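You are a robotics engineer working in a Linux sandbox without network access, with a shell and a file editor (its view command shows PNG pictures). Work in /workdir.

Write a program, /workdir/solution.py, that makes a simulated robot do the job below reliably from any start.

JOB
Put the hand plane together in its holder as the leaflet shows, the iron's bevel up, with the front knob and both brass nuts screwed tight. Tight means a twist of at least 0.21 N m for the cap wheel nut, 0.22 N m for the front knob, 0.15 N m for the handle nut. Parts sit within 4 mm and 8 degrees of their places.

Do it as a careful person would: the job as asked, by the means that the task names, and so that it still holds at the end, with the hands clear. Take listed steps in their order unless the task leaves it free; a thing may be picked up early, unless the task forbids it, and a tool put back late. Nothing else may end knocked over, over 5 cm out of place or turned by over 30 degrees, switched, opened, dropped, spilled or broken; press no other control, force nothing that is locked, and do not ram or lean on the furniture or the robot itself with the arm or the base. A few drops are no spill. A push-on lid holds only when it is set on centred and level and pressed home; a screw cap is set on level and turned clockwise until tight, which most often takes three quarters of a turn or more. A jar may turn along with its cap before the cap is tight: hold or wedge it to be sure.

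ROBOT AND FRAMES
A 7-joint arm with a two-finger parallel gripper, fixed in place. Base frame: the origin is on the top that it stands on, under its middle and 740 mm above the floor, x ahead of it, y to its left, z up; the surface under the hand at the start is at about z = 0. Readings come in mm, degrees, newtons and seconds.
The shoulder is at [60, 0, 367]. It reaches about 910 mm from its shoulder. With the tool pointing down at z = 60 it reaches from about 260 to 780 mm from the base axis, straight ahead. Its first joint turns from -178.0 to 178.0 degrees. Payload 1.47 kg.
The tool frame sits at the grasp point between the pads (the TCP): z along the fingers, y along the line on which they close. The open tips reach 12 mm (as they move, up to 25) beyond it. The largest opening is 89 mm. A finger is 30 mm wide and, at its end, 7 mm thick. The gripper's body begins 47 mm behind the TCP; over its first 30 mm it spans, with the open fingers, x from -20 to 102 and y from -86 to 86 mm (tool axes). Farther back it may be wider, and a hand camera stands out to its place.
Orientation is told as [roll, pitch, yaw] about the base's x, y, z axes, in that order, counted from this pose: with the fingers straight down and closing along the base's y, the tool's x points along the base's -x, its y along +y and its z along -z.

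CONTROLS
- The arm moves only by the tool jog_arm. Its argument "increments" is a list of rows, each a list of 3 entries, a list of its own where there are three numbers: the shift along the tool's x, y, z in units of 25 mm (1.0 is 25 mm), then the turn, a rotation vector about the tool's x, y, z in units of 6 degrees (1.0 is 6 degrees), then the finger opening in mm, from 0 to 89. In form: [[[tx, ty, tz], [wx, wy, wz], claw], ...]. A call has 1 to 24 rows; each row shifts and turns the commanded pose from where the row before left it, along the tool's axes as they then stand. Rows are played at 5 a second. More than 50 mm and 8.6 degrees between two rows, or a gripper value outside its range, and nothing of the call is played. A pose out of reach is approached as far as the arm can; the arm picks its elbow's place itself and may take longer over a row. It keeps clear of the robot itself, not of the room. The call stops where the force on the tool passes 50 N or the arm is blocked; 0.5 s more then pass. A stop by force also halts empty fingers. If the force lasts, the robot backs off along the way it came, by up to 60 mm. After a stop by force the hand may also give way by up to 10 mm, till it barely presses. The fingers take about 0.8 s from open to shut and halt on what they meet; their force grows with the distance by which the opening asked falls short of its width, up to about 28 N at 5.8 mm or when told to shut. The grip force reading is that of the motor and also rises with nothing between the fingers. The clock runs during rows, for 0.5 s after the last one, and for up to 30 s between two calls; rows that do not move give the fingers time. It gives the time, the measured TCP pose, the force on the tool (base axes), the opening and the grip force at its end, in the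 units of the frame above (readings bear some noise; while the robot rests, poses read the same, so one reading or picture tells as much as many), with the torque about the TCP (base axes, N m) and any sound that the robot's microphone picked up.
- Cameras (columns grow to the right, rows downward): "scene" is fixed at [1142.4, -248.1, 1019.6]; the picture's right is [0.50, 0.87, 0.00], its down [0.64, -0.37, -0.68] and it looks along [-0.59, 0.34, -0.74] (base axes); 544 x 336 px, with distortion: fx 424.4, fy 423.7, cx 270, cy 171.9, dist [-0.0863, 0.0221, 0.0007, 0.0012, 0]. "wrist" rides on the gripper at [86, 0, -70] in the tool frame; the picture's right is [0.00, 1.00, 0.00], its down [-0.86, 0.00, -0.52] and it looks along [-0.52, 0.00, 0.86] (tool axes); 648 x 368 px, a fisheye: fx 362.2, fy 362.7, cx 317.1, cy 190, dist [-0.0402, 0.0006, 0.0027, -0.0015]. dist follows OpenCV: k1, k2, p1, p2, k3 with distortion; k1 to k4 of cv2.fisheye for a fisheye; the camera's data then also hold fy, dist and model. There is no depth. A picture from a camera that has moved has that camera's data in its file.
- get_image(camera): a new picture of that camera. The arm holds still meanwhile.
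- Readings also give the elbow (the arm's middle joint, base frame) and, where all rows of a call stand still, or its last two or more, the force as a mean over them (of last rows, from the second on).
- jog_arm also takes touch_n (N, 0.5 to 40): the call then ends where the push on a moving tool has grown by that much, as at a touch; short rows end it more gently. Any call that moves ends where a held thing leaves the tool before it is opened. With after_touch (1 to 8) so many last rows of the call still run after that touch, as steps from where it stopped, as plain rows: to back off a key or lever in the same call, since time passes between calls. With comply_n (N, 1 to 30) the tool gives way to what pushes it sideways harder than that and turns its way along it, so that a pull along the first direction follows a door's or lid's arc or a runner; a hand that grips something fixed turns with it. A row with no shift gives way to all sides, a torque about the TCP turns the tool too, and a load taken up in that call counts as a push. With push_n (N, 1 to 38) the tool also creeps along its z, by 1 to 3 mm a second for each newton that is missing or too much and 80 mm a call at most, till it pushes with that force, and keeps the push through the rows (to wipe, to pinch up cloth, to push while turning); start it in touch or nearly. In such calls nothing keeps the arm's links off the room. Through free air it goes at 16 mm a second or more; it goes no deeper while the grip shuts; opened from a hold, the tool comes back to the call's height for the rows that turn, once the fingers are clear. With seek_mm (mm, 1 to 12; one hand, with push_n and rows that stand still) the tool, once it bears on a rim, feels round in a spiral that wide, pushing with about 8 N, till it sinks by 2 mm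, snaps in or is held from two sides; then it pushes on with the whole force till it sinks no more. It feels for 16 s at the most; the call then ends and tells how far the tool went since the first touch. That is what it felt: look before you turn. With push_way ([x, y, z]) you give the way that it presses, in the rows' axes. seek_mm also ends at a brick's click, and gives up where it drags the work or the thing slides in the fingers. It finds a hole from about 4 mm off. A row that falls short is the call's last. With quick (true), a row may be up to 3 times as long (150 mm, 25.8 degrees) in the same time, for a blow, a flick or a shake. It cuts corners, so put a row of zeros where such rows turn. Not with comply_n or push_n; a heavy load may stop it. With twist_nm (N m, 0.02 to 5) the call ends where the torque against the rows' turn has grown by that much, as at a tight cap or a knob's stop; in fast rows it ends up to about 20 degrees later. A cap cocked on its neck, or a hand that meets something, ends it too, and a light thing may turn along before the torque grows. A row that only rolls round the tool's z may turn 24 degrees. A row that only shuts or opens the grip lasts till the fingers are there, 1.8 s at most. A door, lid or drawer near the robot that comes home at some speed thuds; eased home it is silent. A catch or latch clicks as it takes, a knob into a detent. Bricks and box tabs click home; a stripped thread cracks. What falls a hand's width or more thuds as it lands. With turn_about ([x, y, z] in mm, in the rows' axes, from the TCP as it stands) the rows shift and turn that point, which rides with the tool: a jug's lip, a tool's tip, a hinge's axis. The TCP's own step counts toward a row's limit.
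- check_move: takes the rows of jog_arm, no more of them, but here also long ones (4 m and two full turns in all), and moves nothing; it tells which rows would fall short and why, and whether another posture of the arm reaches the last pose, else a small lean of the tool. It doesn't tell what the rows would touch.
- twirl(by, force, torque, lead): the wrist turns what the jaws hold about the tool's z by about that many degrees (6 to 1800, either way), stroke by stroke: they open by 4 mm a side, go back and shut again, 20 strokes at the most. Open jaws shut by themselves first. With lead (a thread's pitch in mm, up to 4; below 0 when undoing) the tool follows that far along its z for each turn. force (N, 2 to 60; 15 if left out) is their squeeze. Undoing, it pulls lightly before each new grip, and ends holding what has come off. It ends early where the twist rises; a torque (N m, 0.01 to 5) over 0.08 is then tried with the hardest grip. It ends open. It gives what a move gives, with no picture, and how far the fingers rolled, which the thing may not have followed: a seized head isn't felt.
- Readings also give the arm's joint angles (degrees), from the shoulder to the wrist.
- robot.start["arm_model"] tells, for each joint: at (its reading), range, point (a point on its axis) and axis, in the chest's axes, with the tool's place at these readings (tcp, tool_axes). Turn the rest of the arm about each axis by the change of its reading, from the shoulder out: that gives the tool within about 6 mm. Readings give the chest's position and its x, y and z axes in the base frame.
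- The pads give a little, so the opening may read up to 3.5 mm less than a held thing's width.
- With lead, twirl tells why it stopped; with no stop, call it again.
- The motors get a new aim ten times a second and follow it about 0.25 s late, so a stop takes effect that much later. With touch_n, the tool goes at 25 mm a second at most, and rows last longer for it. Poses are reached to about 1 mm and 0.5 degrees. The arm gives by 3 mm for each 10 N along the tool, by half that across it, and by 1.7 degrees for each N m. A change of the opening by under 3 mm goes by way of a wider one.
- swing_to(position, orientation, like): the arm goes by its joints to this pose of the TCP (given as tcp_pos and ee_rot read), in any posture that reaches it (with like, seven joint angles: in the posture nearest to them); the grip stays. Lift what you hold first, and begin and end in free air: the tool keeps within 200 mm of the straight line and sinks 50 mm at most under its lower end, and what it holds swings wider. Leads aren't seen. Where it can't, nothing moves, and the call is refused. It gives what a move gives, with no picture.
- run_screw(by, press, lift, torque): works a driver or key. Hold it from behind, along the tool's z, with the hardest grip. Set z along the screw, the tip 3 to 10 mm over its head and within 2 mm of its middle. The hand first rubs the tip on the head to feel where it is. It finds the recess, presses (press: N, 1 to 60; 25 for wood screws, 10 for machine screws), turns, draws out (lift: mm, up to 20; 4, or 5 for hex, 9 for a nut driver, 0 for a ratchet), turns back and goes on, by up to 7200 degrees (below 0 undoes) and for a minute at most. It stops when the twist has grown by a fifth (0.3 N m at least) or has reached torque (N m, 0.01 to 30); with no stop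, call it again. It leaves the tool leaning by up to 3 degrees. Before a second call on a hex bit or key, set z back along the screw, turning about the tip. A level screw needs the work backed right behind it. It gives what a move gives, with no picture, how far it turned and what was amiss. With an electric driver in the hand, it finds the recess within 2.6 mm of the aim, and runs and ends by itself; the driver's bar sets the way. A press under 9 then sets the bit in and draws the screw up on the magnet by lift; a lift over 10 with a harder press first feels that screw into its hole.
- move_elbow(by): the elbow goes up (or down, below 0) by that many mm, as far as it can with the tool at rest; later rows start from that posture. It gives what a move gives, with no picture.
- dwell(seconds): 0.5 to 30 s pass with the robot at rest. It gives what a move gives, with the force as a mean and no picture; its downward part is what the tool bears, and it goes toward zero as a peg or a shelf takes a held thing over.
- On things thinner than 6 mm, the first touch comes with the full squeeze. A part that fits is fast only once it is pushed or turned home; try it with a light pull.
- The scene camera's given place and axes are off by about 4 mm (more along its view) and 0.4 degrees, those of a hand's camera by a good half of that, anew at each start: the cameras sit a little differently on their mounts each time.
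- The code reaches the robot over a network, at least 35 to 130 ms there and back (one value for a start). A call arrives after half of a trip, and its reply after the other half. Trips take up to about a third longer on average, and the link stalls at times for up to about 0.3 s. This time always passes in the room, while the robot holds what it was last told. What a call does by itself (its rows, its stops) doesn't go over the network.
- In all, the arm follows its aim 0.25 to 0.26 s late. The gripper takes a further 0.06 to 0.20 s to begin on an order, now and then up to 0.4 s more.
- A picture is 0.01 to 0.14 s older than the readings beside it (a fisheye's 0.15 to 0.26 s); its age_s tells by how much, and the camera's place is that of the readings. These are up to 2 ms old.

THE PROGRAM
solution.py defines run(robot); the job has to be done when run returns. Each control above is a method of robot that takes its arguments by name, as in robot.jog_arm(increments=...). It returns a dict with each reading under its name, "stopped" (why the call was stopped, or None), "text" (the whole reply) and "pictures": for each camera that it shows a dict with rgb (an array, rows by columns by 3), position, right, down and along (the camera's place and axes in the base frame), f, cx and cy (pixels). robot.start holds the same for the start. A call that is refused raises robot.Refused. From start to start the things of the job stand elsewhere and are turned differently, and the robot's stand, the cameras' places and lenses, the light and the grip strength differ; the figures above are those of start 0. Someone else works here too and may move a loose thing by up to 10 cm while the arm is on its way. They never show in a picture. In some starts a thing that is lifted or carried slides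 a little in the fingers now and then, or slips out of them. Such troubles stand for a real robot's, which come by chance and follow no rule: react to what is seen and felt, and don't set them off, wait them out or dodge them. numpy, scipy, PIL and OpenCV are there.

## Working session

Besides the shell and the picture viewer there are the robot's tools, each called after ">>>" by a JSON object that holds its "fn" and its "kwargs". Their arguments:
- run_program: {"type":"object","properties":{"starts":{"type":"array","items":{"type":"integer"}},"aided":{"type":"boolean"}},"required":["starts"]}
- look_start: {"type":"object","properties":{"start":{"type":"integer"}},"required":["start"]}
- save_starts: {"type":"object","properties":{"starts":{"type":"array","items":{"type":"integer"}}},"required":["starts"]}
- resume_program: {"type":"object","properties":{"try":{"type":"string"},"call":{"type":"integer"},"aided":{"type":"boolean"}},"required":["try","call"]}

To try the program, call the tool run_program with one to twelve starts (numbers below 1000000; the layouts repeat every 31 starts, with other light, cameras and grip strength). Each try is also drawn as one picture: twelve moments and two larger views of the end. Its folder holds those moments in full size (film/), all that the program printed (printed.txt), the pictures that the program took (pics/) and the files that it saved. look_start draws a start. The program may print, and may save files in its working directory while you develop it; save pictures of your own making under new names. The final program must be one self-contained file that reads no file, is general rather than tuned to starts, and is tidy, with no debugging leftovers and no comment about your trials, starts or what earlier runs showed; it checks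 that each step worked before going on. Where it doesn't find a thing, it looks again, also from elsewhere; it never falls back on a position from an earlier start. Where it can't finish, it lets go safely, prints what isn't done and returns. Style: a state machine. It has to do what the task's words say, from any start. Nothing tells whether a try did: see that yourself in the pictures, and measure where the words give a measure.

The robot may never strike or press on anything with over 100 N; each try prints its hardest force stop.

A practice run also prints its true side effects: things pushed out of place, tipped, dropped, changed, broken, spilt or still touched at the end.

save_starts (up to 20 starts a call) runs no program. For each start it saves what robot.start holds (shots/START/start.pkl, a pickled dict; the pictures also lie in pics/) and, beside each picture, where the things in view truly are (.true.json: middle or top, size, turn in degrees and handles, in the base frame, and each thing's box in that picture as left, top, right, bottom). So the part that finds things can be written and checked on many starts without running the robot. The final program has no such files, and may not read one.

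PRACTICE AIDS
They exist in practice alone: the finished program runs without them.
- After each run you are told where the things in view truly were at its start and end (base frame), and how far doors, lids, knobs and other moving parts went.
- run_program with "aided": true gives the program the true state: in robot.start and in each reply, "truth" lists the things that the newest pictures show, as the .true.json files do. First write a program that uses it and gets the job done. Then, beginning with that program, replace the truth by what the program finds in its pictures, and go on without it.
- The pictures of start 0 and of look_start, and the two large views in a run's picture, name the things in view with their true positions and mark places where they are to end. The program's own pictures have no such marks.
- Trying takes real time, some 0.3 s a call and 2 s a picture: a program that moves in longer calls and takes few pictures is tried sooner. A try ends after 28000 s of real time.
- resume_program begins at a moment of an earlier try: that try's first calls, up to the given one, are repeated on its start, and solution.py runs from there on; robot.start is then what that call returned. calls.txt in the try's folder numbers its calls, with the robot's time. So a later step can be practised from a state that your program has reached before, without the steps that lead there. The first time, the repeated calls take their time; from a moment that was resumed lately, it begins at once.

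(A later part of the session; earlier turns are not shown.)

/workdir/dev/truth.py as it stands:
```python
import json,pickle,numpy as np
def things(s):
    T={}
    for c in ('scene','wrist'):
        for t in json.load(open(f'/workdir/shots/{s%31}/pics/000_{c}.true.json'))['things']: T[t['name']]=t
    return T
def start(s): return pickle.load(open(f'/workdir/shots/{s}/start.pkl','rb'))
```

View /workdir/start0/pics/000_scene.png

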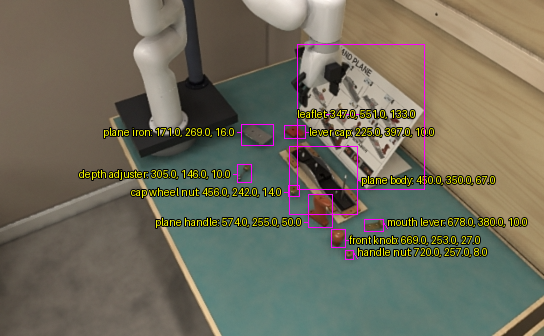

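```bash
cd /workdir; ls pics runs runs/*; cat dev/cam.py dev/t3.py; python3 -c "
import sys; sys.path.insert(0,'dev')
from truth import *
for s in (2,18,23,30):
    print(s,[(k,v['centre'],v['yaw']) for k,v in things(s).items()], start(s)['tcp_pos'])
print(things(2))
"
```

```text
pics:
body.png
leaf.png
m_scene0.png
m_scene1.png
m_scene2.png
m_wrist0.png
m_wrist1.png
m_wrist2.png
o.png
parts.png

runs:
002_start1
004_start0
005_start0
006_start0
007_start1

runs/002_start1:
pics

runs/004_start0:
calls.txt
film.png
mypics.pkl
printed.txt
solution.py

runs/005_start0:
calls.txt
film.png
mypics.pkl
printed.txt
solution.py

runs/006_start0:
calls.txt
film.png
printed.txt
solution.py

runs/007_start1:
calls.txt
film
film.png
mypics.pkl
pics
printed.txt
solution.py
import numpy as np, cv2, pickle
def project(P,X):
    X=np.asarray(X,float); d=X-P['position']
    x=d@P['right']; y=d@P['down']; z=d@P['along']
    k=P['dist']
    if P['model']=='fisheye':
        r=np.hypot(x,y); th=np.arctan2(r,z); t2=th*th
        td=th*(1+t2*(k[0]+t2*(k[1]+t2*(k[2]+t2*k[3]))))
        s=td/np.maximum(r,1e-9); u=x*s; v=y*s
    else:
        a=x/z;b=y/z;r2=a*a+b*b;s=1+r2*(k[0]+r2*(k[1]+r2*k[4]))
        u=a*s+2*k[2]*a*b+k[3]*(r2+2*a*a); v=b*s+k[2]*(r2+2*b*b)+2*k[3]*a*b
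    return np.stack([u*P['f']+P['cx'],v*P['fy']+P['cy']],-1)
def rays(P,uv):
    uv=np.asarray(uv,float); u=(uv[...,0]-P['cx'])/P['f']; v=(uv[...,1]-P['cy'])/P['fy']; k=P['dist']
    td=np.hypot(u,v); th=td.copy()
    for _ in range(8):
        t2=th*th; th=td/(1+t2*(k[0]+t2*(k[1]+t2*(k[2]+t2*k[3]))))
    s=np.sin(th)/np.maximum(td,1e-9)
    return (u*s)[...,None]*P['right']+(v*s)[...,None]*P['down']+np.cos(th)[...,None]*P['along']
def onz(P,uv,z):
    d=rays(P,uv); return P['position']+d*((z-P['position'][2])/d[...,2])[...,None]
def ortho(P,o,ex,ey,w,h,s):
    U,V=np.meshgrid((np.arange(int(w*s))+.5)/s-w/2,h/2-(np.arange(int(h*s))+.5)/s)
    X=np.asarray(o,float)+U[...,None]*np.asarray(ex,float)+V[...,None]*np.asarray(ey,float)
    uv=project(P,X).astype(np.float32)
    return cv2.remap(P['rgb'],uv[...,0],uv[...,1],cv2.INTER_CUBIC),uv
def save(name,im): cv2.imwrite('/workdir/pics/'+name+'.png',im[...,::-1])
def bright(im,g=0.55): return np.clip(255*(im/255.)**g,0,255).astype(np.uint8).copy()
def og(P,o,ex,ey,x0,x1,y0,y1,s,st=5,g=0.55,lines=False):
    ex=np.array(ex,float);ey=np.array(ey,float)
    im=bright(ortho(P,np.array(o,float)+ex*(x0+x1)/2+ey*(y0+y1)/2,ex,ey,x1-x0,y1-y0,s)[0],g)
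    for x in range(int(np.ceil(x0/st))*st,int(x1)+1,st):
        u=int(round((x-x0)*s-.5)); cv2.line(im,(u,0),(u,8),(255,0,0),1)
        if x%(2*st)==0: cv2.putText(im,str(x),(u-10,20),0,0.4,(255,0,0),1)
        for y in range(int(np.ceil(y0/st))*st,int(y1)+1,st):
            v=int(round((y1-y)*s-.5)); cv2.circle(im,(u,v),1 if x%10==0 and y%10==0 else 0,(0,255,255) if x%10 or y%10 else (255,0,0),-1)
    for y in range(int(np.ceil(y0/st))*st,int(y1)+1,st):
        v=int(round((y1-y)*s-.5)); cv2.line(im,(0,v),(8,v),(255,0,0),1)
        if y%(2*st)==0: cv2.putText(im,str(y),(10,v+4),0,0.4,(255,0,0),1)
    return im
def sheet(rows,name):
    R=[]
    for r in rows:
        h=max(i.shape[0] for i in r); R.append(np.hstack([np.pad(i,((0,h-i.shape[0]+3),(0,3),(0,0))) for i in r]))
    w=max(r.shape[1] for r in R); M=np.vstack([np.pad(r,((0,0),(0,w-r.shape[1]),(0,0))) for r in R]); save(name,M); print(M.shape)
from lib import *
for s in range(31):
    d=start(s); w=world_of(s); t0=time.time()
    sc=View(d['pictures']['scene']); wr=View(d['pictures']['wrist'],frame(d['tcp_pos'],*d['ee_rot'][::-1])@DOWN,NOMINAL_MOUNT,89)
    o=[]
    for v in (sc,wr):
        H,q=match_plan([v],12,HOLDER_PLAN,(450,50),420,range(0,180,3))
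        e=inv(w.holder)@H; o.append('%.2f (%d,%d,%d)'%(q,*e[:2,3],wrap(2*heading(e))/2))
    L,q=match_plan([sc,wr],0,LEAFLET_PLAN,apply(w.holder,(-30,110,0)),160,heading(w.holder)+np.arange(-14,15,2))
    e=inv(w.leaflet)@L; o.append('leaf %.2f (%d,%d,%d)'%(q,*e[:2,3],heading(e)))
    w.leaflet=L; t1=time.time()
    S=sightings(wr,w,PARTS); r=[]
    for p in PARTS:
        k=[x for x in S if x[1] is p]
        if k:
            e=inv(w.loose[p])@k[0][2]; bad=norm(e[:2,3])>6 or (not p.round and abs(heading(e))>8)
            r.append('%s %.2f%s'%(p.name.split()[-1][:3]+p.name[0],k[0][0],'!(%d,%d)'%(norm(e[:2,3]),0 if p.round else heading(e)) if bad else ''))
    print(s,*o,'%.0fs %.0fs'%(t1-t0,time.time()-t1),', '.join(r),flush=True)
2 [('depth adjuster', [387.0, 263.0, 10.0], -154.0), ('plane iron', [214.0, 189.0, 16.0], -19.0), ('lever cap', [94.0, 346.0, 10.0], -14.0), ('mouth lever', [446.0, 69.0, 10.0], -120.0), ('plane handle', [644.0, 134.0, 50.0], -71.0), ('cap wheel nut', [349.0, 176.0, 14.0], 85.0), ('front knob', [462.0, 136.0, 27.0], -85.0), ('handle nut', [634.0, 349.0, 8.0], 156.0), ('iron rest', [215.0, 189.0, 7.0], -19.0), ('plane body', [400.0, 350.0, 67.0], 0.0), ('leaflet', [350.0, 524.0, 133.0], 3.0)] [283.9, 279.8, 245.0]
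18 [('depth adjuster', [467.0, 88.0, 10.0], -106.0), ('plane iron', [263.0, 162.0, 16.0], -1.0), ('lever cap', [183.0, 390.0, 10.0], -28.0), ('mouth lever', [333.0, 232.0, 10.0], -115.0), ('plane handle', [448.0, 235.0, 50.0], -156.0), ('cap wheel nut', [525.0, 256.0, 14.0], -3.0), ('front knob', [611.0, 237.0, 27.0], 21.0), ('handle nut', [667.0, 263.0, 8.0], 43.0), ('iron rest', [264.0, 162.0, 7.0], -1.0)] [461.1, -37.5, 259.6]
23 [('depth adjuster', [450.0, 241.0, 10.0], -87.0), ('plane iron', [699.0, 303.0, 16.0], -138.0), ('lever cap', [782.0, 124.0, 10.0], -132.0), ('mouth lever', [458.0, -236.0, 10.0], -105.0), ('plane handle', [381.0, -328.0, 50.0], 121.0), ('cap wheel nut', [547.0, 160.0, 14.0], -5.0), ('front knob', [346.0, 74.0, 27.0], -21.0), ('handle nut', [335.0, -70.0, 8.0], 123.0), ('plane body', [566.0, 0.0, 67.0], -135.0), ('leaflet', [756.0, -108.0, 133.0], -132.0)] [459.4, -196.0, 274.6]
30 [('depth adjuster', [417.0, 147.0, 10.0], 11.0), ('plane iron', [112.0, 274.0, 16.0], 11.0), ('lever cap', [231.0, 337.0, 10.0], -4.0), ('mouth lever', [512.0, 117.0, 10.0], 25.0), ('plane handle', [538.0, 230.0, 50.0], -167.0), ('cap wheel nut', [286.0, 212.0, 14.0], 34.0), ('front knob', [596.0, 130.0, 27.0], -28.0), ('handle nut', [661.0, 314.0, 8.0], -115.0), ('plane body', [450.0, 350.0, 67.0], 0.0), ('leaflet', [453.0, 531.0, 133.0], 3.0), ('iron rest', [113.0, 274.0, 7.0], 11.0)] [402.0, 228.3, 342.6]
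{'depth adjuster': {'name': 'depth adjuster', 'centre': [387.0, 263.0, 10.0], 'size': [67.0, 18.0, 20.0], 'yaw': -154.0, 'tilt': 0, 'foot_top_z': [0.0, 21.0], 'box': [277, 163, 319, 221]}, 'plane iron': {'name': 'plane iron', 'centre': [214.0, 189.0, 16.0], 'size': [106.0, 51.0, 5.0], 'yaw': -19.0, 'tilt': 0, 'foot_top_z': [14.0, 19.0], 'box': [165, -49, 257, 90]}, 'lever cap': {'name': 'lever cap', 'centre': [94.0, 346.0, 10.0], 'size': [68.0, 44.0, 36.0], 'yaw': -14.0, 'tilt': 12, 'foot_top_z': [-14.0, 35.0], 'box': [361, -149, 446, -68]}, 'mouth lever': {'name': 'mouth lever', 'centre': [446.0, 69.0, 10.0], 'size': [48.0, 22.0, 20.0], 'yaw': -120.0, 'tilt': 0, 'foot_top_z': [0.0, 20.0], 'box': [124, 216, 164, 256]}, 'plane handle': {'name': 'plane handle', 'centre': [644.0, 134.0, 50.0], 'size': [68.0, 24.0, 100.0], 'yaw': -71.0, 'tilt': 0, 'foot_top_z': [0.0, 100.0], 'box': [181, 323, 249, 399]}, 'cap wheel nut': {'name': 'cap wheel nut', 'centre': [349.0, 176.0, 14.0], 'size': [29.0, 29.0, 28.0], 'yaw': 85.0, 'tilt': 0, 'foot_top_z': [0.0, 28.0], 'box': [192, 151, 224, 184]}, 'front knob': {'name': 'front knob', 'centre': [462.0, 136.0, 27.0], 'size': [38.0, 38.0, 53.0], 'yaw': -85.0, 'tilt': 0, 'foot_top_z': [0.0, 53.0], 'box': [175, 234, 209, 283]}, 'handle nut': {'name': 'handle nut', 'centre': [634.0, 349.0, 8.0], 'size': [21.0, 21.0, 15.0], 'yaw': 156.0, 'tilt': 0, 'foot_top_z': [0.0, 15.0], 'box': [358, 329, 373, 345]}, 'iron rest': {'name': 'iron rest', 'centre': [215.0, 189.0, 7.0], 'size': [80.0, 36.0, 14.0], 'yaw': -19.0, 'tilt': 0, 'foot_top_z': [0.0, 14.0], 'box': [198, -5, 218, 43]}, 'plane body': {'name': 'plane body', 'centre': [400.0, 350.0, 67.0], 'size': [290.0, 62.0, 121.0], 'yaw': 0.0, 'tilt': 0, 'foot_top_z': [6.0, 127.0], 'box': [347, 61, 434,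 361]}, 'leaflet': {'name': 'leaflet', 'centre': [350.0, 524.0, 133.0], 'size': [420.0, 193.0, 265.0], 'yaw': 3.0, 'tilt': 0, 'foot_top_z': [0.0, 265.0], 'box': [404, -117, 674, 486]}}
```

View /workdir/pics/leaf.png

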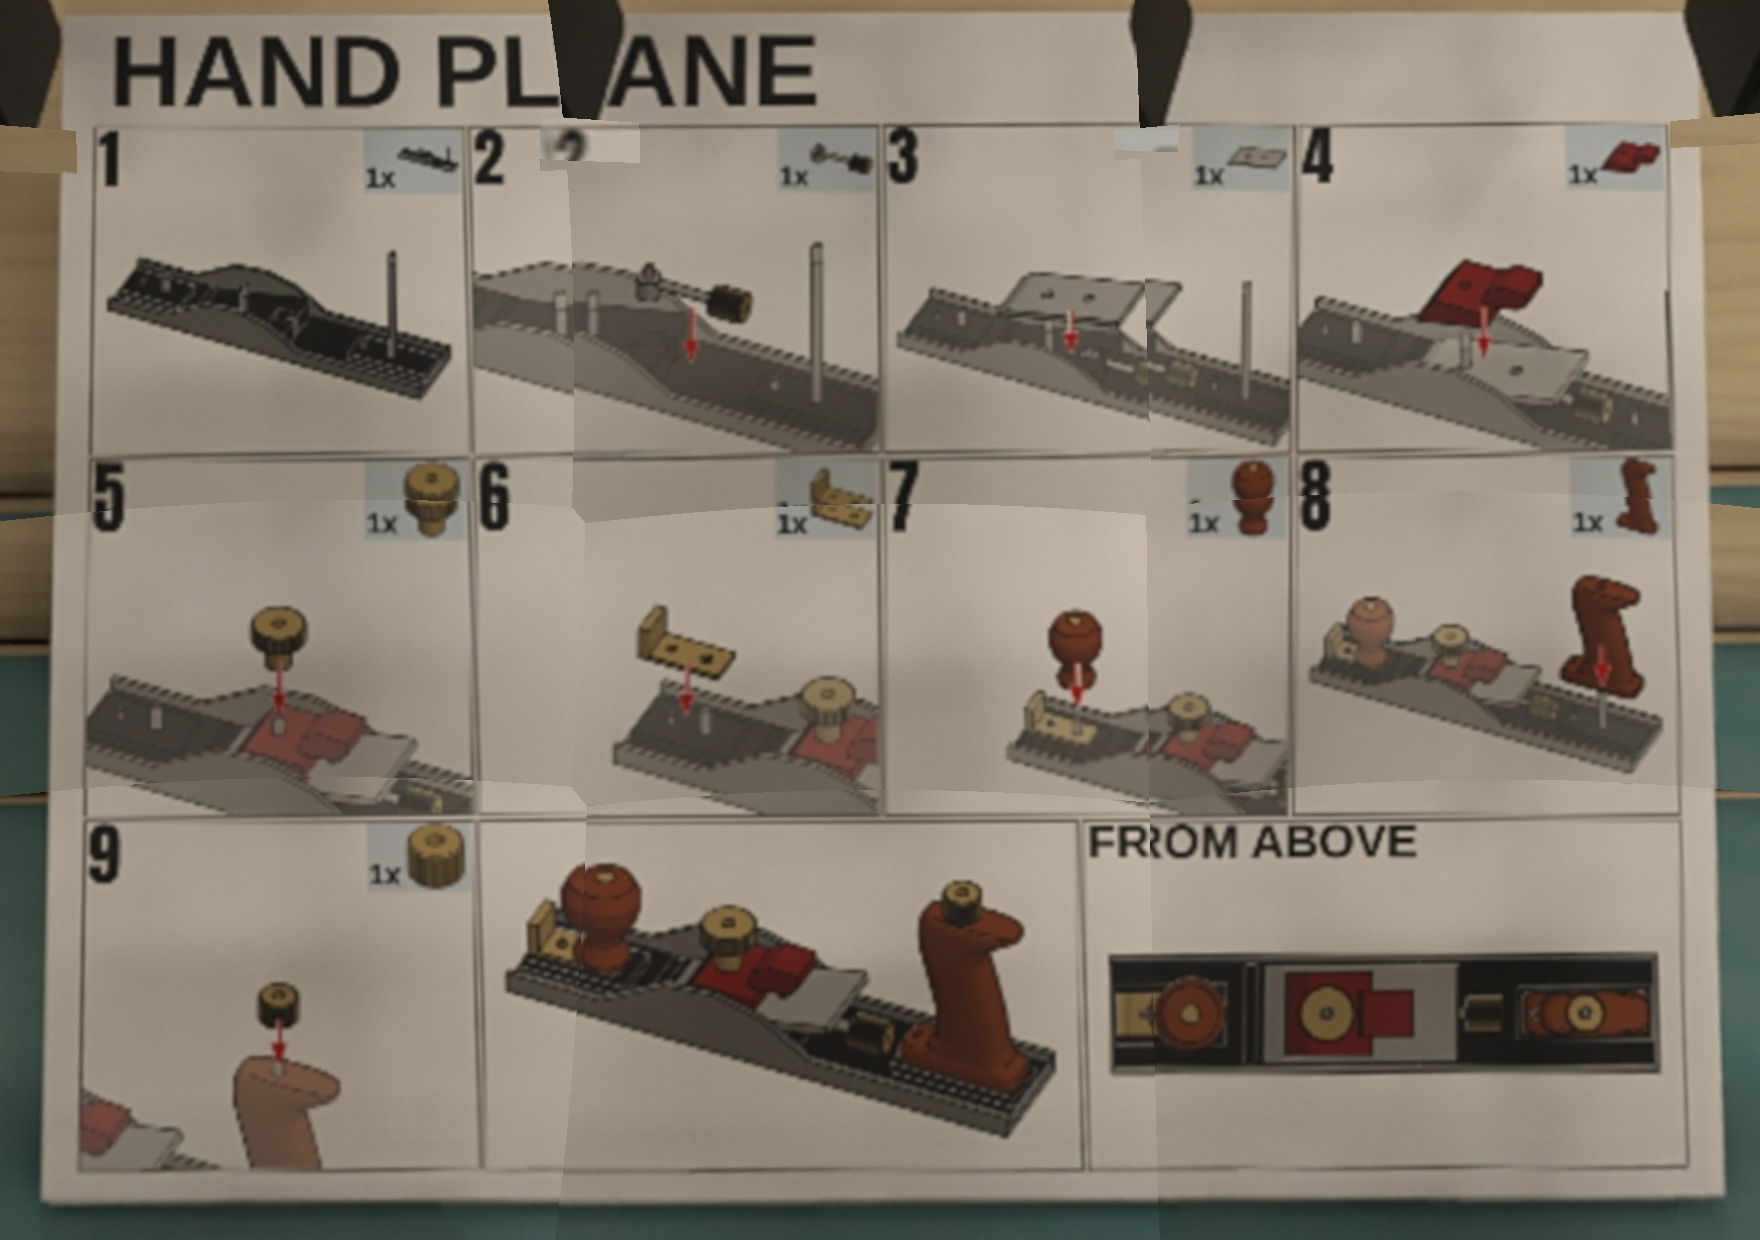

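View /workdir/pics/body.png

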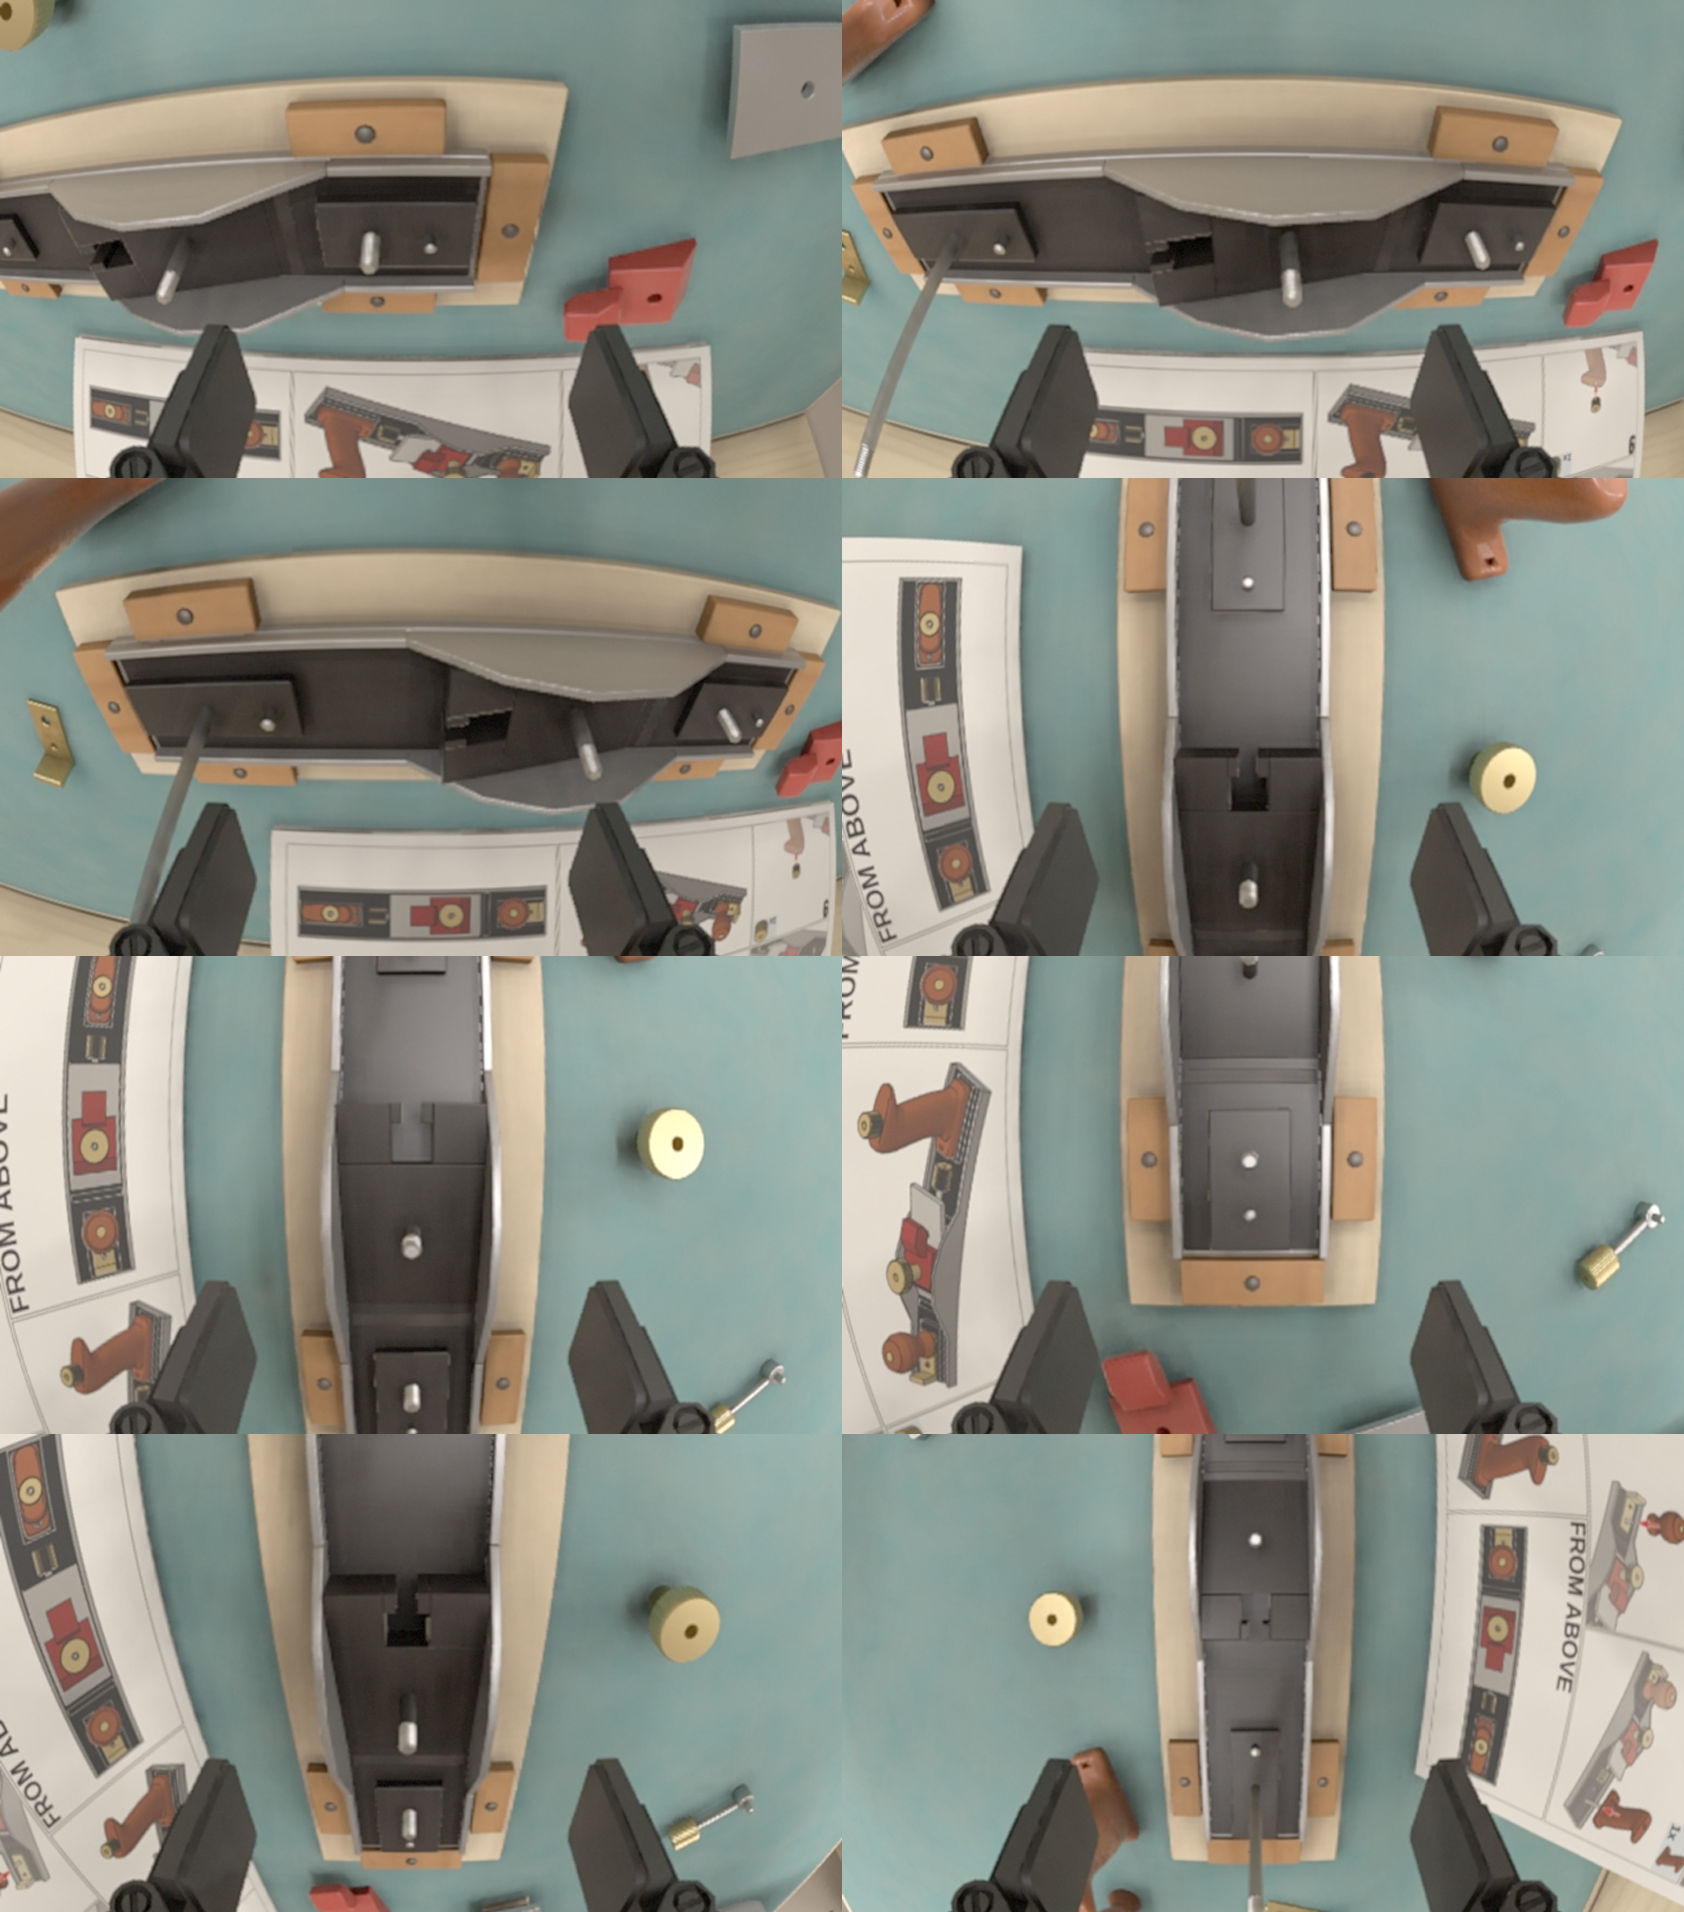

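View /workdir/pics/parts.png

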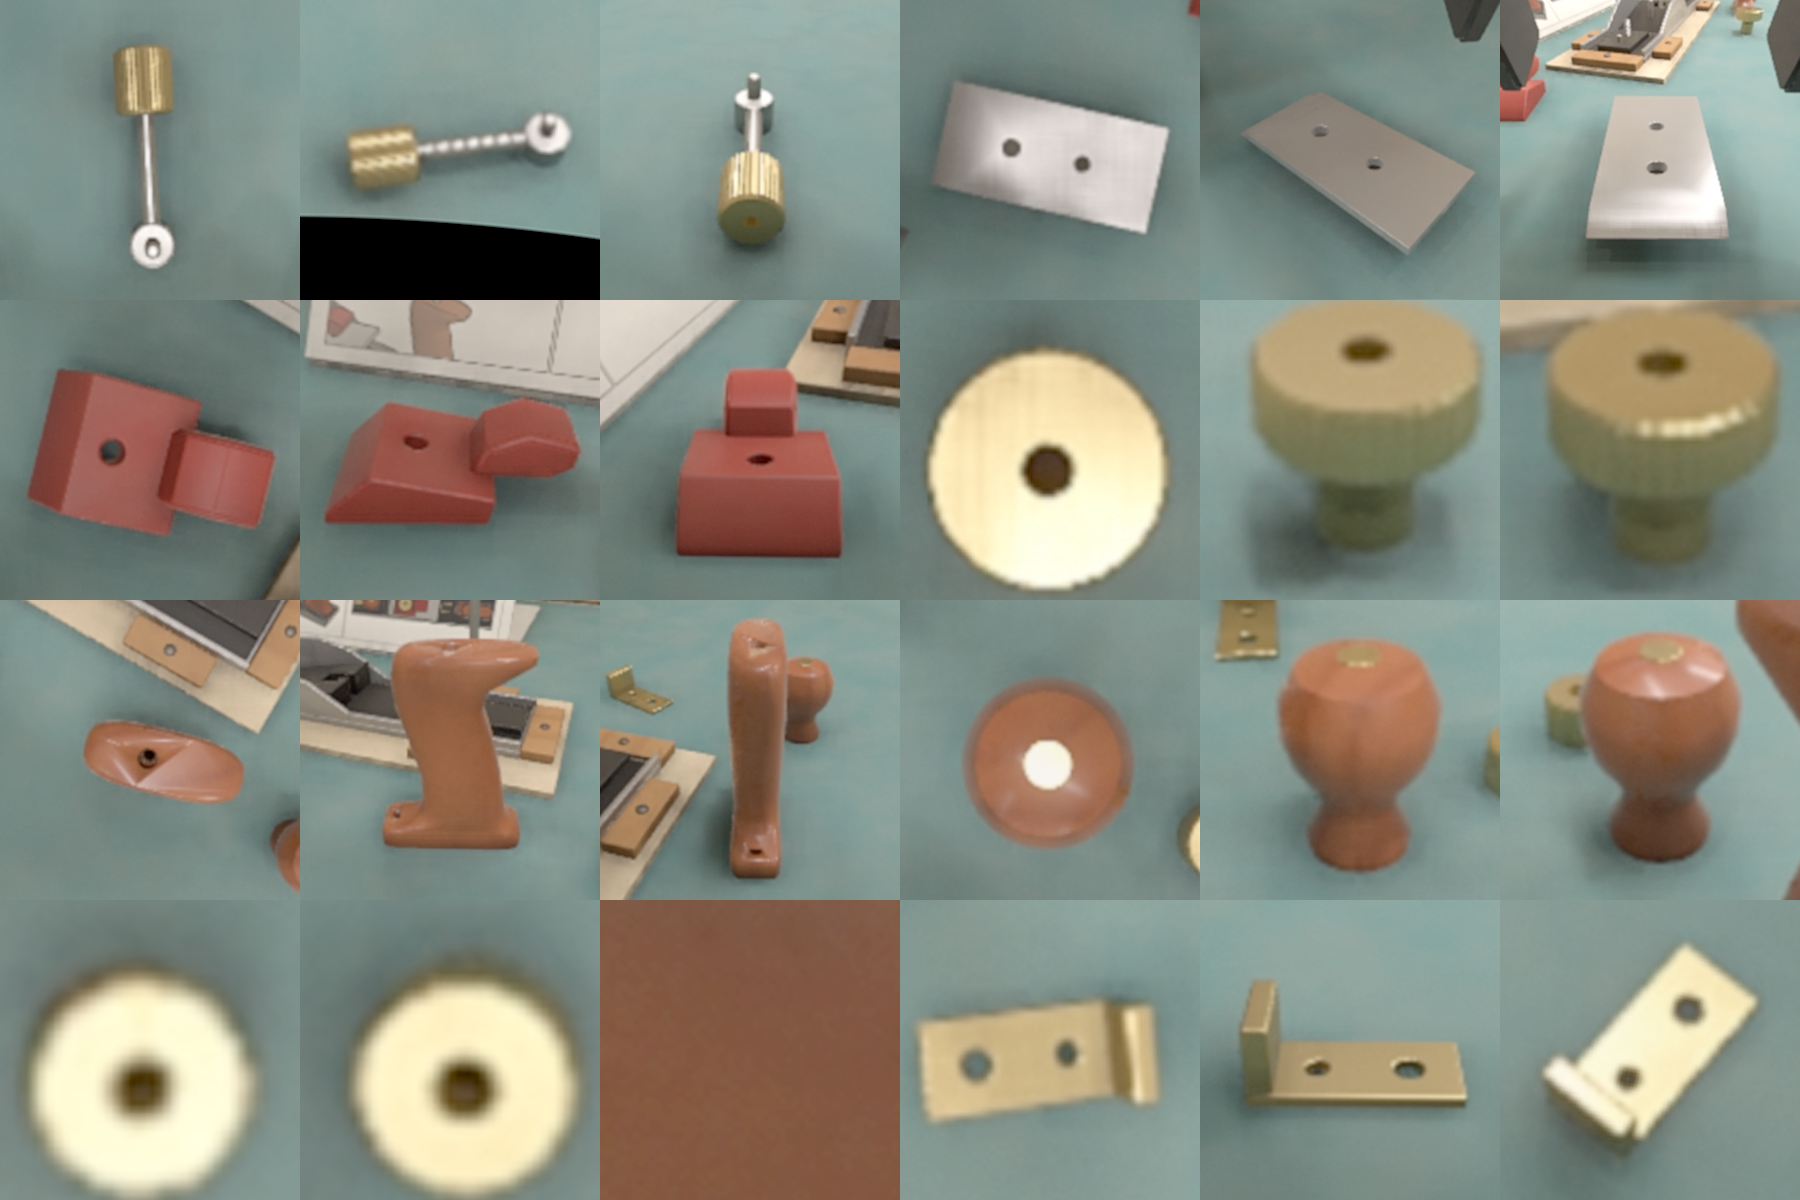

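```bash
cd /workdir; cat dev/e3.py; cat runs/006_start0/printed.txt | cut -c1-260 | head -90
```

```text
def run(robot):
    a=Arm(robot)
    o=robot.get_image(camera='wrist'); print(o.keys(), o['text'])
    go(a,[430,230,120],0)
    def st(d,w=(0,0,0),n=0,**k):
        a.last=robot.jog_arm(increments=[[[float(x)/25 for x in d],[float(x)/6 for x in w],89]]+[[[0,0,0],[0,0,0],89]]*n,**k)
    p0=a.p; c=np.zeros(3)
    def show(tag): print(tag,np.round(c,1),'err',np.round(R0@(a.p-p0)-c,1),a.last['ee_rot'],a.last['joint angles'])
    for ax in range(3):
        for sg in (1,-1):
            for i in range(8):
                d=np.zeros(3); d[ax]=0.5*sg; c+=d; st(d); show('s')
    for d in ([0,0,-10],[0,0,10],[0,0,-10],[0.3,0,10],[0,0,-10],[0.3,0,10],[0,0,-10],[0,0.3,10],[0,0,-10],[0,0.3,10],[0,0,-3],[0,0,3],[0,0,3],[0,0,3],[0,0,3],[0,0,3]):
        c+=d; st(d,n=2); show('v')
dict_keys(['stopped', 'text', 'taken', 'pictures']) taken
s [0.5 0.  0. ] err [-0.5  0.1 -0.1] [0.0, 0.0, 0.0] [27.5, 16.5, 4.2, 135.8, -2.6, 27.7, -146.2]
s [1. 0. 0.] err [ 0.7 -0.6 -0.8] [0.0, 0.0, 0.0] [27.5, 16.2, 4.3, 136.2, -2.5, 27.7, -146.1]
s [1.5 0.  0. ] err [ 0.3 -0.6 -0.7] [0.0, 0.0, 0.0] [27.5, 16.2, 4.2, 136.2, -2.6, 27.7, -146.1]
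s [2. 0. 0.] err [ 1.2 -1.  -0.6] [0.0, 0.0, 0.0] [27.5, 16.0, 4.3, 136.5, -2.6, 27.6, -146.1]
s [2.5 0.  0. ] err [ 0.  -0.7 -0.5] [0.0, 0.0, 0.0] [27.5, 16.1, 4.3, 136.3, -2.6, 27.6, -146.1]
s [3. 0. 0.] err [ 0.9 -1.  -0.5] [0.0, 0.0, 0.0] [27.5, 15.9, 4.3, 136.6, -2.6, 27.5, -146.0]
s [3.5 0.  0. ] err [ 1.4 -0.5 -0.6] [0.0, 0.0, 0.0] [27.6, 15.9, 4.4, 136.7, -2.6, 27.4, -145.9]
s [4. 0. 0.] err [ 0.9 -0.6 -0.7] [0.0, 0.0, 0.0] [27.6, 15.9, 4.3, 136.7, -2.6, 27.4, -145.9]
s [3.5 0.  0. ] err [ 1.4 -0.6 -0.6] [0.0, 0.0, 0.0] [27.6, 15.9, 4.3, 136.7, -2.6, 27.4, -145.9]
s [3. 0. 0.] err [ 1.9 -0.6 -0.7] [0.0, 0.0, 0.0] [27.6, 15.9, 4.3, 136.7, -2.6, 27.4, -145.9]
s [2.5 0.  0. ] err [ 1.4 -1.3 -0.5] [0.0, 0.0, 0.0] [27.5, 16.0, 4.3, 136.6, -2.6, 27.5, -146.0]
s [2. 0. 0.] err [ 1.5 -0.4 -0.4] [0.0, 0.0, 0.0] [27.6, 16.1, 4.3, 136.4, -2.6, 27.5, -145.9]
s [1.5 0.  0. ] err [ 0.9 -1.1 -1.3] [0.0, 0.0, 0.0] [27.4, 16.0, 4.3, 136.4, -2.6, 27.7, -146.1]
s [1. 0. 0.] err [ 1.7 -0.8 -0.1] [0.0, 0.0, 0.0] [27.4, 16.2, 4.3, 136.3, -2.6, 27.6, -146.1]
s [0.5 0.  0. ] err [ 2.1 -0.7 -0.3] [0.0, 0.0, 0.0] [27.4, 16.2, 4.3, 136.3, -2.6, 27.6, -146.1]
s [0. 0. 0.] err [ 2.6 -0.8 -0.2] [0.0, 0.0, 0.0] [27.4, 16.2, 4.3, 136.3, -2.6, 27.6, -146.1]
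s [0.  0.5 0. ] err [ 2.  -0.5 -0.2] [0.0, 0.0, 0.0] [27.5, 16.3, 4.3, 136.2, -2.6, 27.6, -146.0]
s [0. 1. 0.] err [ 2.  -1.1 -0.2] [0.0, 0.0, 0.0] [27.5, 16.3, 4.3, 136.2, -2.6, 27.6, -146.0]
s [0.  1.5 0. ] err [ 1.6 -0.5 -1.3] [0.0, 0.0, 0.0] [27.5, 16.2, 4.4, 136.0, -2.6, 27.8, -145.9]
s [0. 2. 0.] err [ 1.7 -1.  -1.2] [0.0, 0.0, 0.0] [27.5, 16.2, 4.4, 136.0, -2.6, 27.8, -145.9]
s [0.  2.5 0. ] err [ 1.1 -0.6 -1.3] [0.0, 0.0, 0.0] [27.6, 16.4, 4.4, 135.8, -2.6, 27.9, -145.8]
s [0. 3. 0.] err [ 0.5 -0.7 -1.2] [0.0, 0.0, -0.1] [27.6, 16.5, 4.4, 135.6, -2.7, 27.9, -145.8]
s [0.  3.5 0. ] err [ 0.9 -0.7 -1.2] [0.0, 0.0, -0.1] [27.6, 16.5, 4.4, 135.7, -2.7, 27.9, -145.7]
s [0. 4. 0.] err [ 0.9 -1.5 -1.1] [0.0, 0.0, 0.0] [27.6, 16.5, 4.4, 135.7, -2.7, 27.9, -145.7]
s [0.  3.5 0. ] err [ 0.9 -1.  -1.1] [0.0, 0.0, 0.0] [27.6, 16.5, 4.4, 135.7, -2.7, 27.9, -145.7]
s [0. 3. 0.] err [ 0.9 -0.4 -1.1] [0.0, 0.0, 0.0] [27.6, 16.5, 4.4, 135.7, -2.7, 27.9, -145.7]
s [0.  2.5 0. ] err [ 0.9  0.  -1.1] [0.0, 0.0, 0.0] [27.6, 16.5, 4.4, 135.7, -2.7, 27.9, -145.7]
s [0. 2. 0.] err [ 1.2 -0.8 -0.8] [0.0, 0.0, 0.0] [27.5, 16.4, 4.4, 135.8, -2.7, 27.8, -145.9]
s [0.  1.5 0. ] err [ 1.  -0.4 -0.7] [0.0, 0.0, 0.0] [27.5, 16.4, 4.4, 135.8, -2.7, 27.8, -145.9]
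s [0. 1. 0.] err [ 1.5 -0.9 -0.6] [0.0, 0.0, 0.0] [27.4, 16.3, 4.4, 136.0, -2.7, 27.8, -146.0]
s [0.  0.5 0. ] err [ 0.6 -0.9 -1. ] [0.0, 0.0, 0.0] [27.3, 16.4, 4.4, 135.9, -2.6, 27.8, -146.1]
s [0. 0. 0.] err [ 1.  -1.3 -0.6] [0.0, 0.0, 0.0] [27.2, 16.3, 4.4, 136.1, -2.6, 27.7, -146.2]
s [0.  0.  0.5] err [ 0.9 -1.2 -1.2] [0.0, 0.0, 0.0] [27.2, 16.3, 4.4, 136.1, -2.6, 27.7, -146.2]
s [0. 0. 1.] err [ 0.9 -1.3 -0.6] [0.0, 0.0, 0.0] [27.2, 16.4, 4.4, 136.1, -2.7, 27.5, -146.2]
s [0.  0.  1.5] err [ 0.9 -1.3 -1.2] [0.0, 0.0, 0.0] [27.2, 16.4, 4.4, 136.1, -2.7, 27.5, -146.2]
s [0. 0. 2.] err [ 0.9 -1.3 -1.6] [0.0, 0.0, 0.0] [27.2, 16.4, 4.4, 136.1, -2.7, 27.5, -146.2]
s [0.  0.  2.5] err [ 0.9 -1.1 -1.2] [0.0, 0.0, 0.0] [27.2, 16.6, 4.4, 136.1, -2.7, 27.4, -146.1]
s [0. 0. 3.] err [ 1.1 -1.2 -0.4] [0.0, 0.0, 0.0] [27.2, 16.8, 4.4, 136.1, -2.8, 27.2, -146.1]
s [0.  0.  3.5] err [ 1.  -1.2 -1. ] [0.0, 0.0, 0.0] [27.2, 16.8, 4.4, 136.1, -2.8, 27.2, -146.1]
s [0. 0. 4.] err [ 1.  -1.3 -0.4] [0.0, 0.0, 0.0] [27.2, 16.9, 4.4, 136.1, -2.8, 27.0, -146.1]
s [0.  0.  3.5] err [ 1.  -1.3 -1.2] [0.0, 0.0, 0.0] [27.2, 16.8, 4.4, 136.1, -2.8, 27.2, -146.1]
s [0. 0. 3.] err [ 0.9 -1.3 -0.7] [0.0, 0.0, 0.0] [27.2, 16.8, 4.4, 136.1, -2.8, 27.2, -146.1]
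s [0.  0.  2.5] err [ 1.1 -1.2 -0.9] [0.0, 0.0, 0.0] [27.2, 16.6, 4.4, 136.1, -2.7, 27.4, -146.1]
s [0. 0. 2.] err [ 1.1 -1.2 -0.3] [0.0, 0.0, 0.0] [27.2, 16.6, 4.4, 136.1, -2.7, 27.4, -146.1]
s [0.  0.  1.5] err [ 1.2 -1.2 -1. ] [0.0, 0.0, 0.0] [27.2, 16.5, 4.4, 136.1, -2.7, 27.5, -146.1]
s [0. 0. 1.] err [ 1.2 -1.2 -0.5] [0.0, 0.0, 0.0] [27.2, 16.5, 4.4, 136.1, -2.7, 27.5, -146.1]
s [0.  0.  0.5] err [ 1.  -1.4 -1.1] [0.0, 0.0, 0.0] [27.1, 16.3, 4.5, 136.1, -2.7, 27.6, -146.1]
s [0. 0. 0.] err [ 1.1 -1.  -1.4] [0.0, 0.0, 0.0] [27.1, 16.1, 4.5, 136.1, -2.7, 27.8, -146.2]
v [  0.   0. -10.] err [ 1.2 -1.2 -0.8] [0.0, 0.0, 0.0] [26.9, 14.6, 4.8, 136.2, -2.4, 29.3, -146.3]
v [0. 0. 0.] err [ 1.4 -1.3 -1.6] [0.0, 0.0, 0.0] [26.9, 16.0, 4.7, 136.2, -2.8, 27.8, -146.0]
v [  0.   0. -10.] err [ 1.9 -1.4 -1.3] [0.0, 0.0, 0.0] [26.7, 14.5, 5.0, 136.3, -2.5, 29.3, -146.2]
v [0.3 0.  0. ] err [ 1.8 -1.2 -0.4] [0.0, 0.0, 0.0] [26.8, 16.2, 4.9, 136.3, -2.9, 27.6, -145.9]
v [  0.3   0.  -10. ] err [ 1.4 -1.4 -0.6] [0.0, 0.0, 0.0] [26.5, 14.6, 5.2, 136.2, -2.7, 29.2, -146.1]
v [0.6 0.  0. ] err [ 1.9 -1.2 -0.5] [0.0, 0.0, 0.0] [26.6, 16.1, 5.1, 136.4, -3.1, 27.6, -145.8]
v [  0.6   0.  -10. ] err [ 1.5 -0.9  0.4] [0.0, 0.0, 0.0] [26.4, 14.8, 5.4, 136.2, -2.8, 29.1, -145.9]
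v [0.6 0.3 0. ] err [ 1.4  0.2 -0.4] [0.0, 0.0, 0.0] [26.6, 16.4, 5.3, 136.1, -3.2, 27.6, -145.5]
v [  0.6   0.3 -10. ] err [ 1.6 -0.5  0. ] [0.0, 0.0, 0.0] [26.2, 14.7, 5.6, 136.2, -2.9, 29.2, -145.8]
v [0.6 0.6 0. ] err [ 0.5 -0.9 -0.6] [0.0, 0.0, 0.0] [26.2, 16.4, 5.5, 136.0, -3.3, 27.7, -145.6]
v [ 0.6  0.6 -3. ] err [ 0.8 -0.7 -0.4] [0.0, 0.0, 0.0] [26.2, 15.9, 5.5, 136.0, -3.2, 28.2, -145.6]
v [0.6 0.6 0. ] err [ 1.5 -0.5 -1.4] [0.0, 0.0, 0.0] [26.3, 16.2, 5.6, 136.1, -3.3, 27.8, -145.5]
v [0.6 0.6 3. ] err [ 1.9 -1.4 -1. ] [0.0, 0.0, 0.0] [26.2, 16.6, 5.5, 136.3, -3.4, 27.2, -145.4]
v [0.6 0.6 6. ] err [ 1.9 -1.1 -0.8] [0.0, 0.0, 0.0] [26.2, 17.1, 5.5, 136.3, -3.6, 26.7, -145.3]
v [0.6 0.6 9. ] err [ 1.8 -1.1 -1.1] [0.0, 0.0, 0.0] [28.9, 17.5, 2.9, 136.3, -2.0, 26.3, -146.5]
v [ 0.6  0.6 12. ] err [ 1.7 -1.3 -1.1] [0.0, 0.0, 0.0] [28.9, 18.0, 2.9, 136.2, -2.1, 25.8, -146.4]
```

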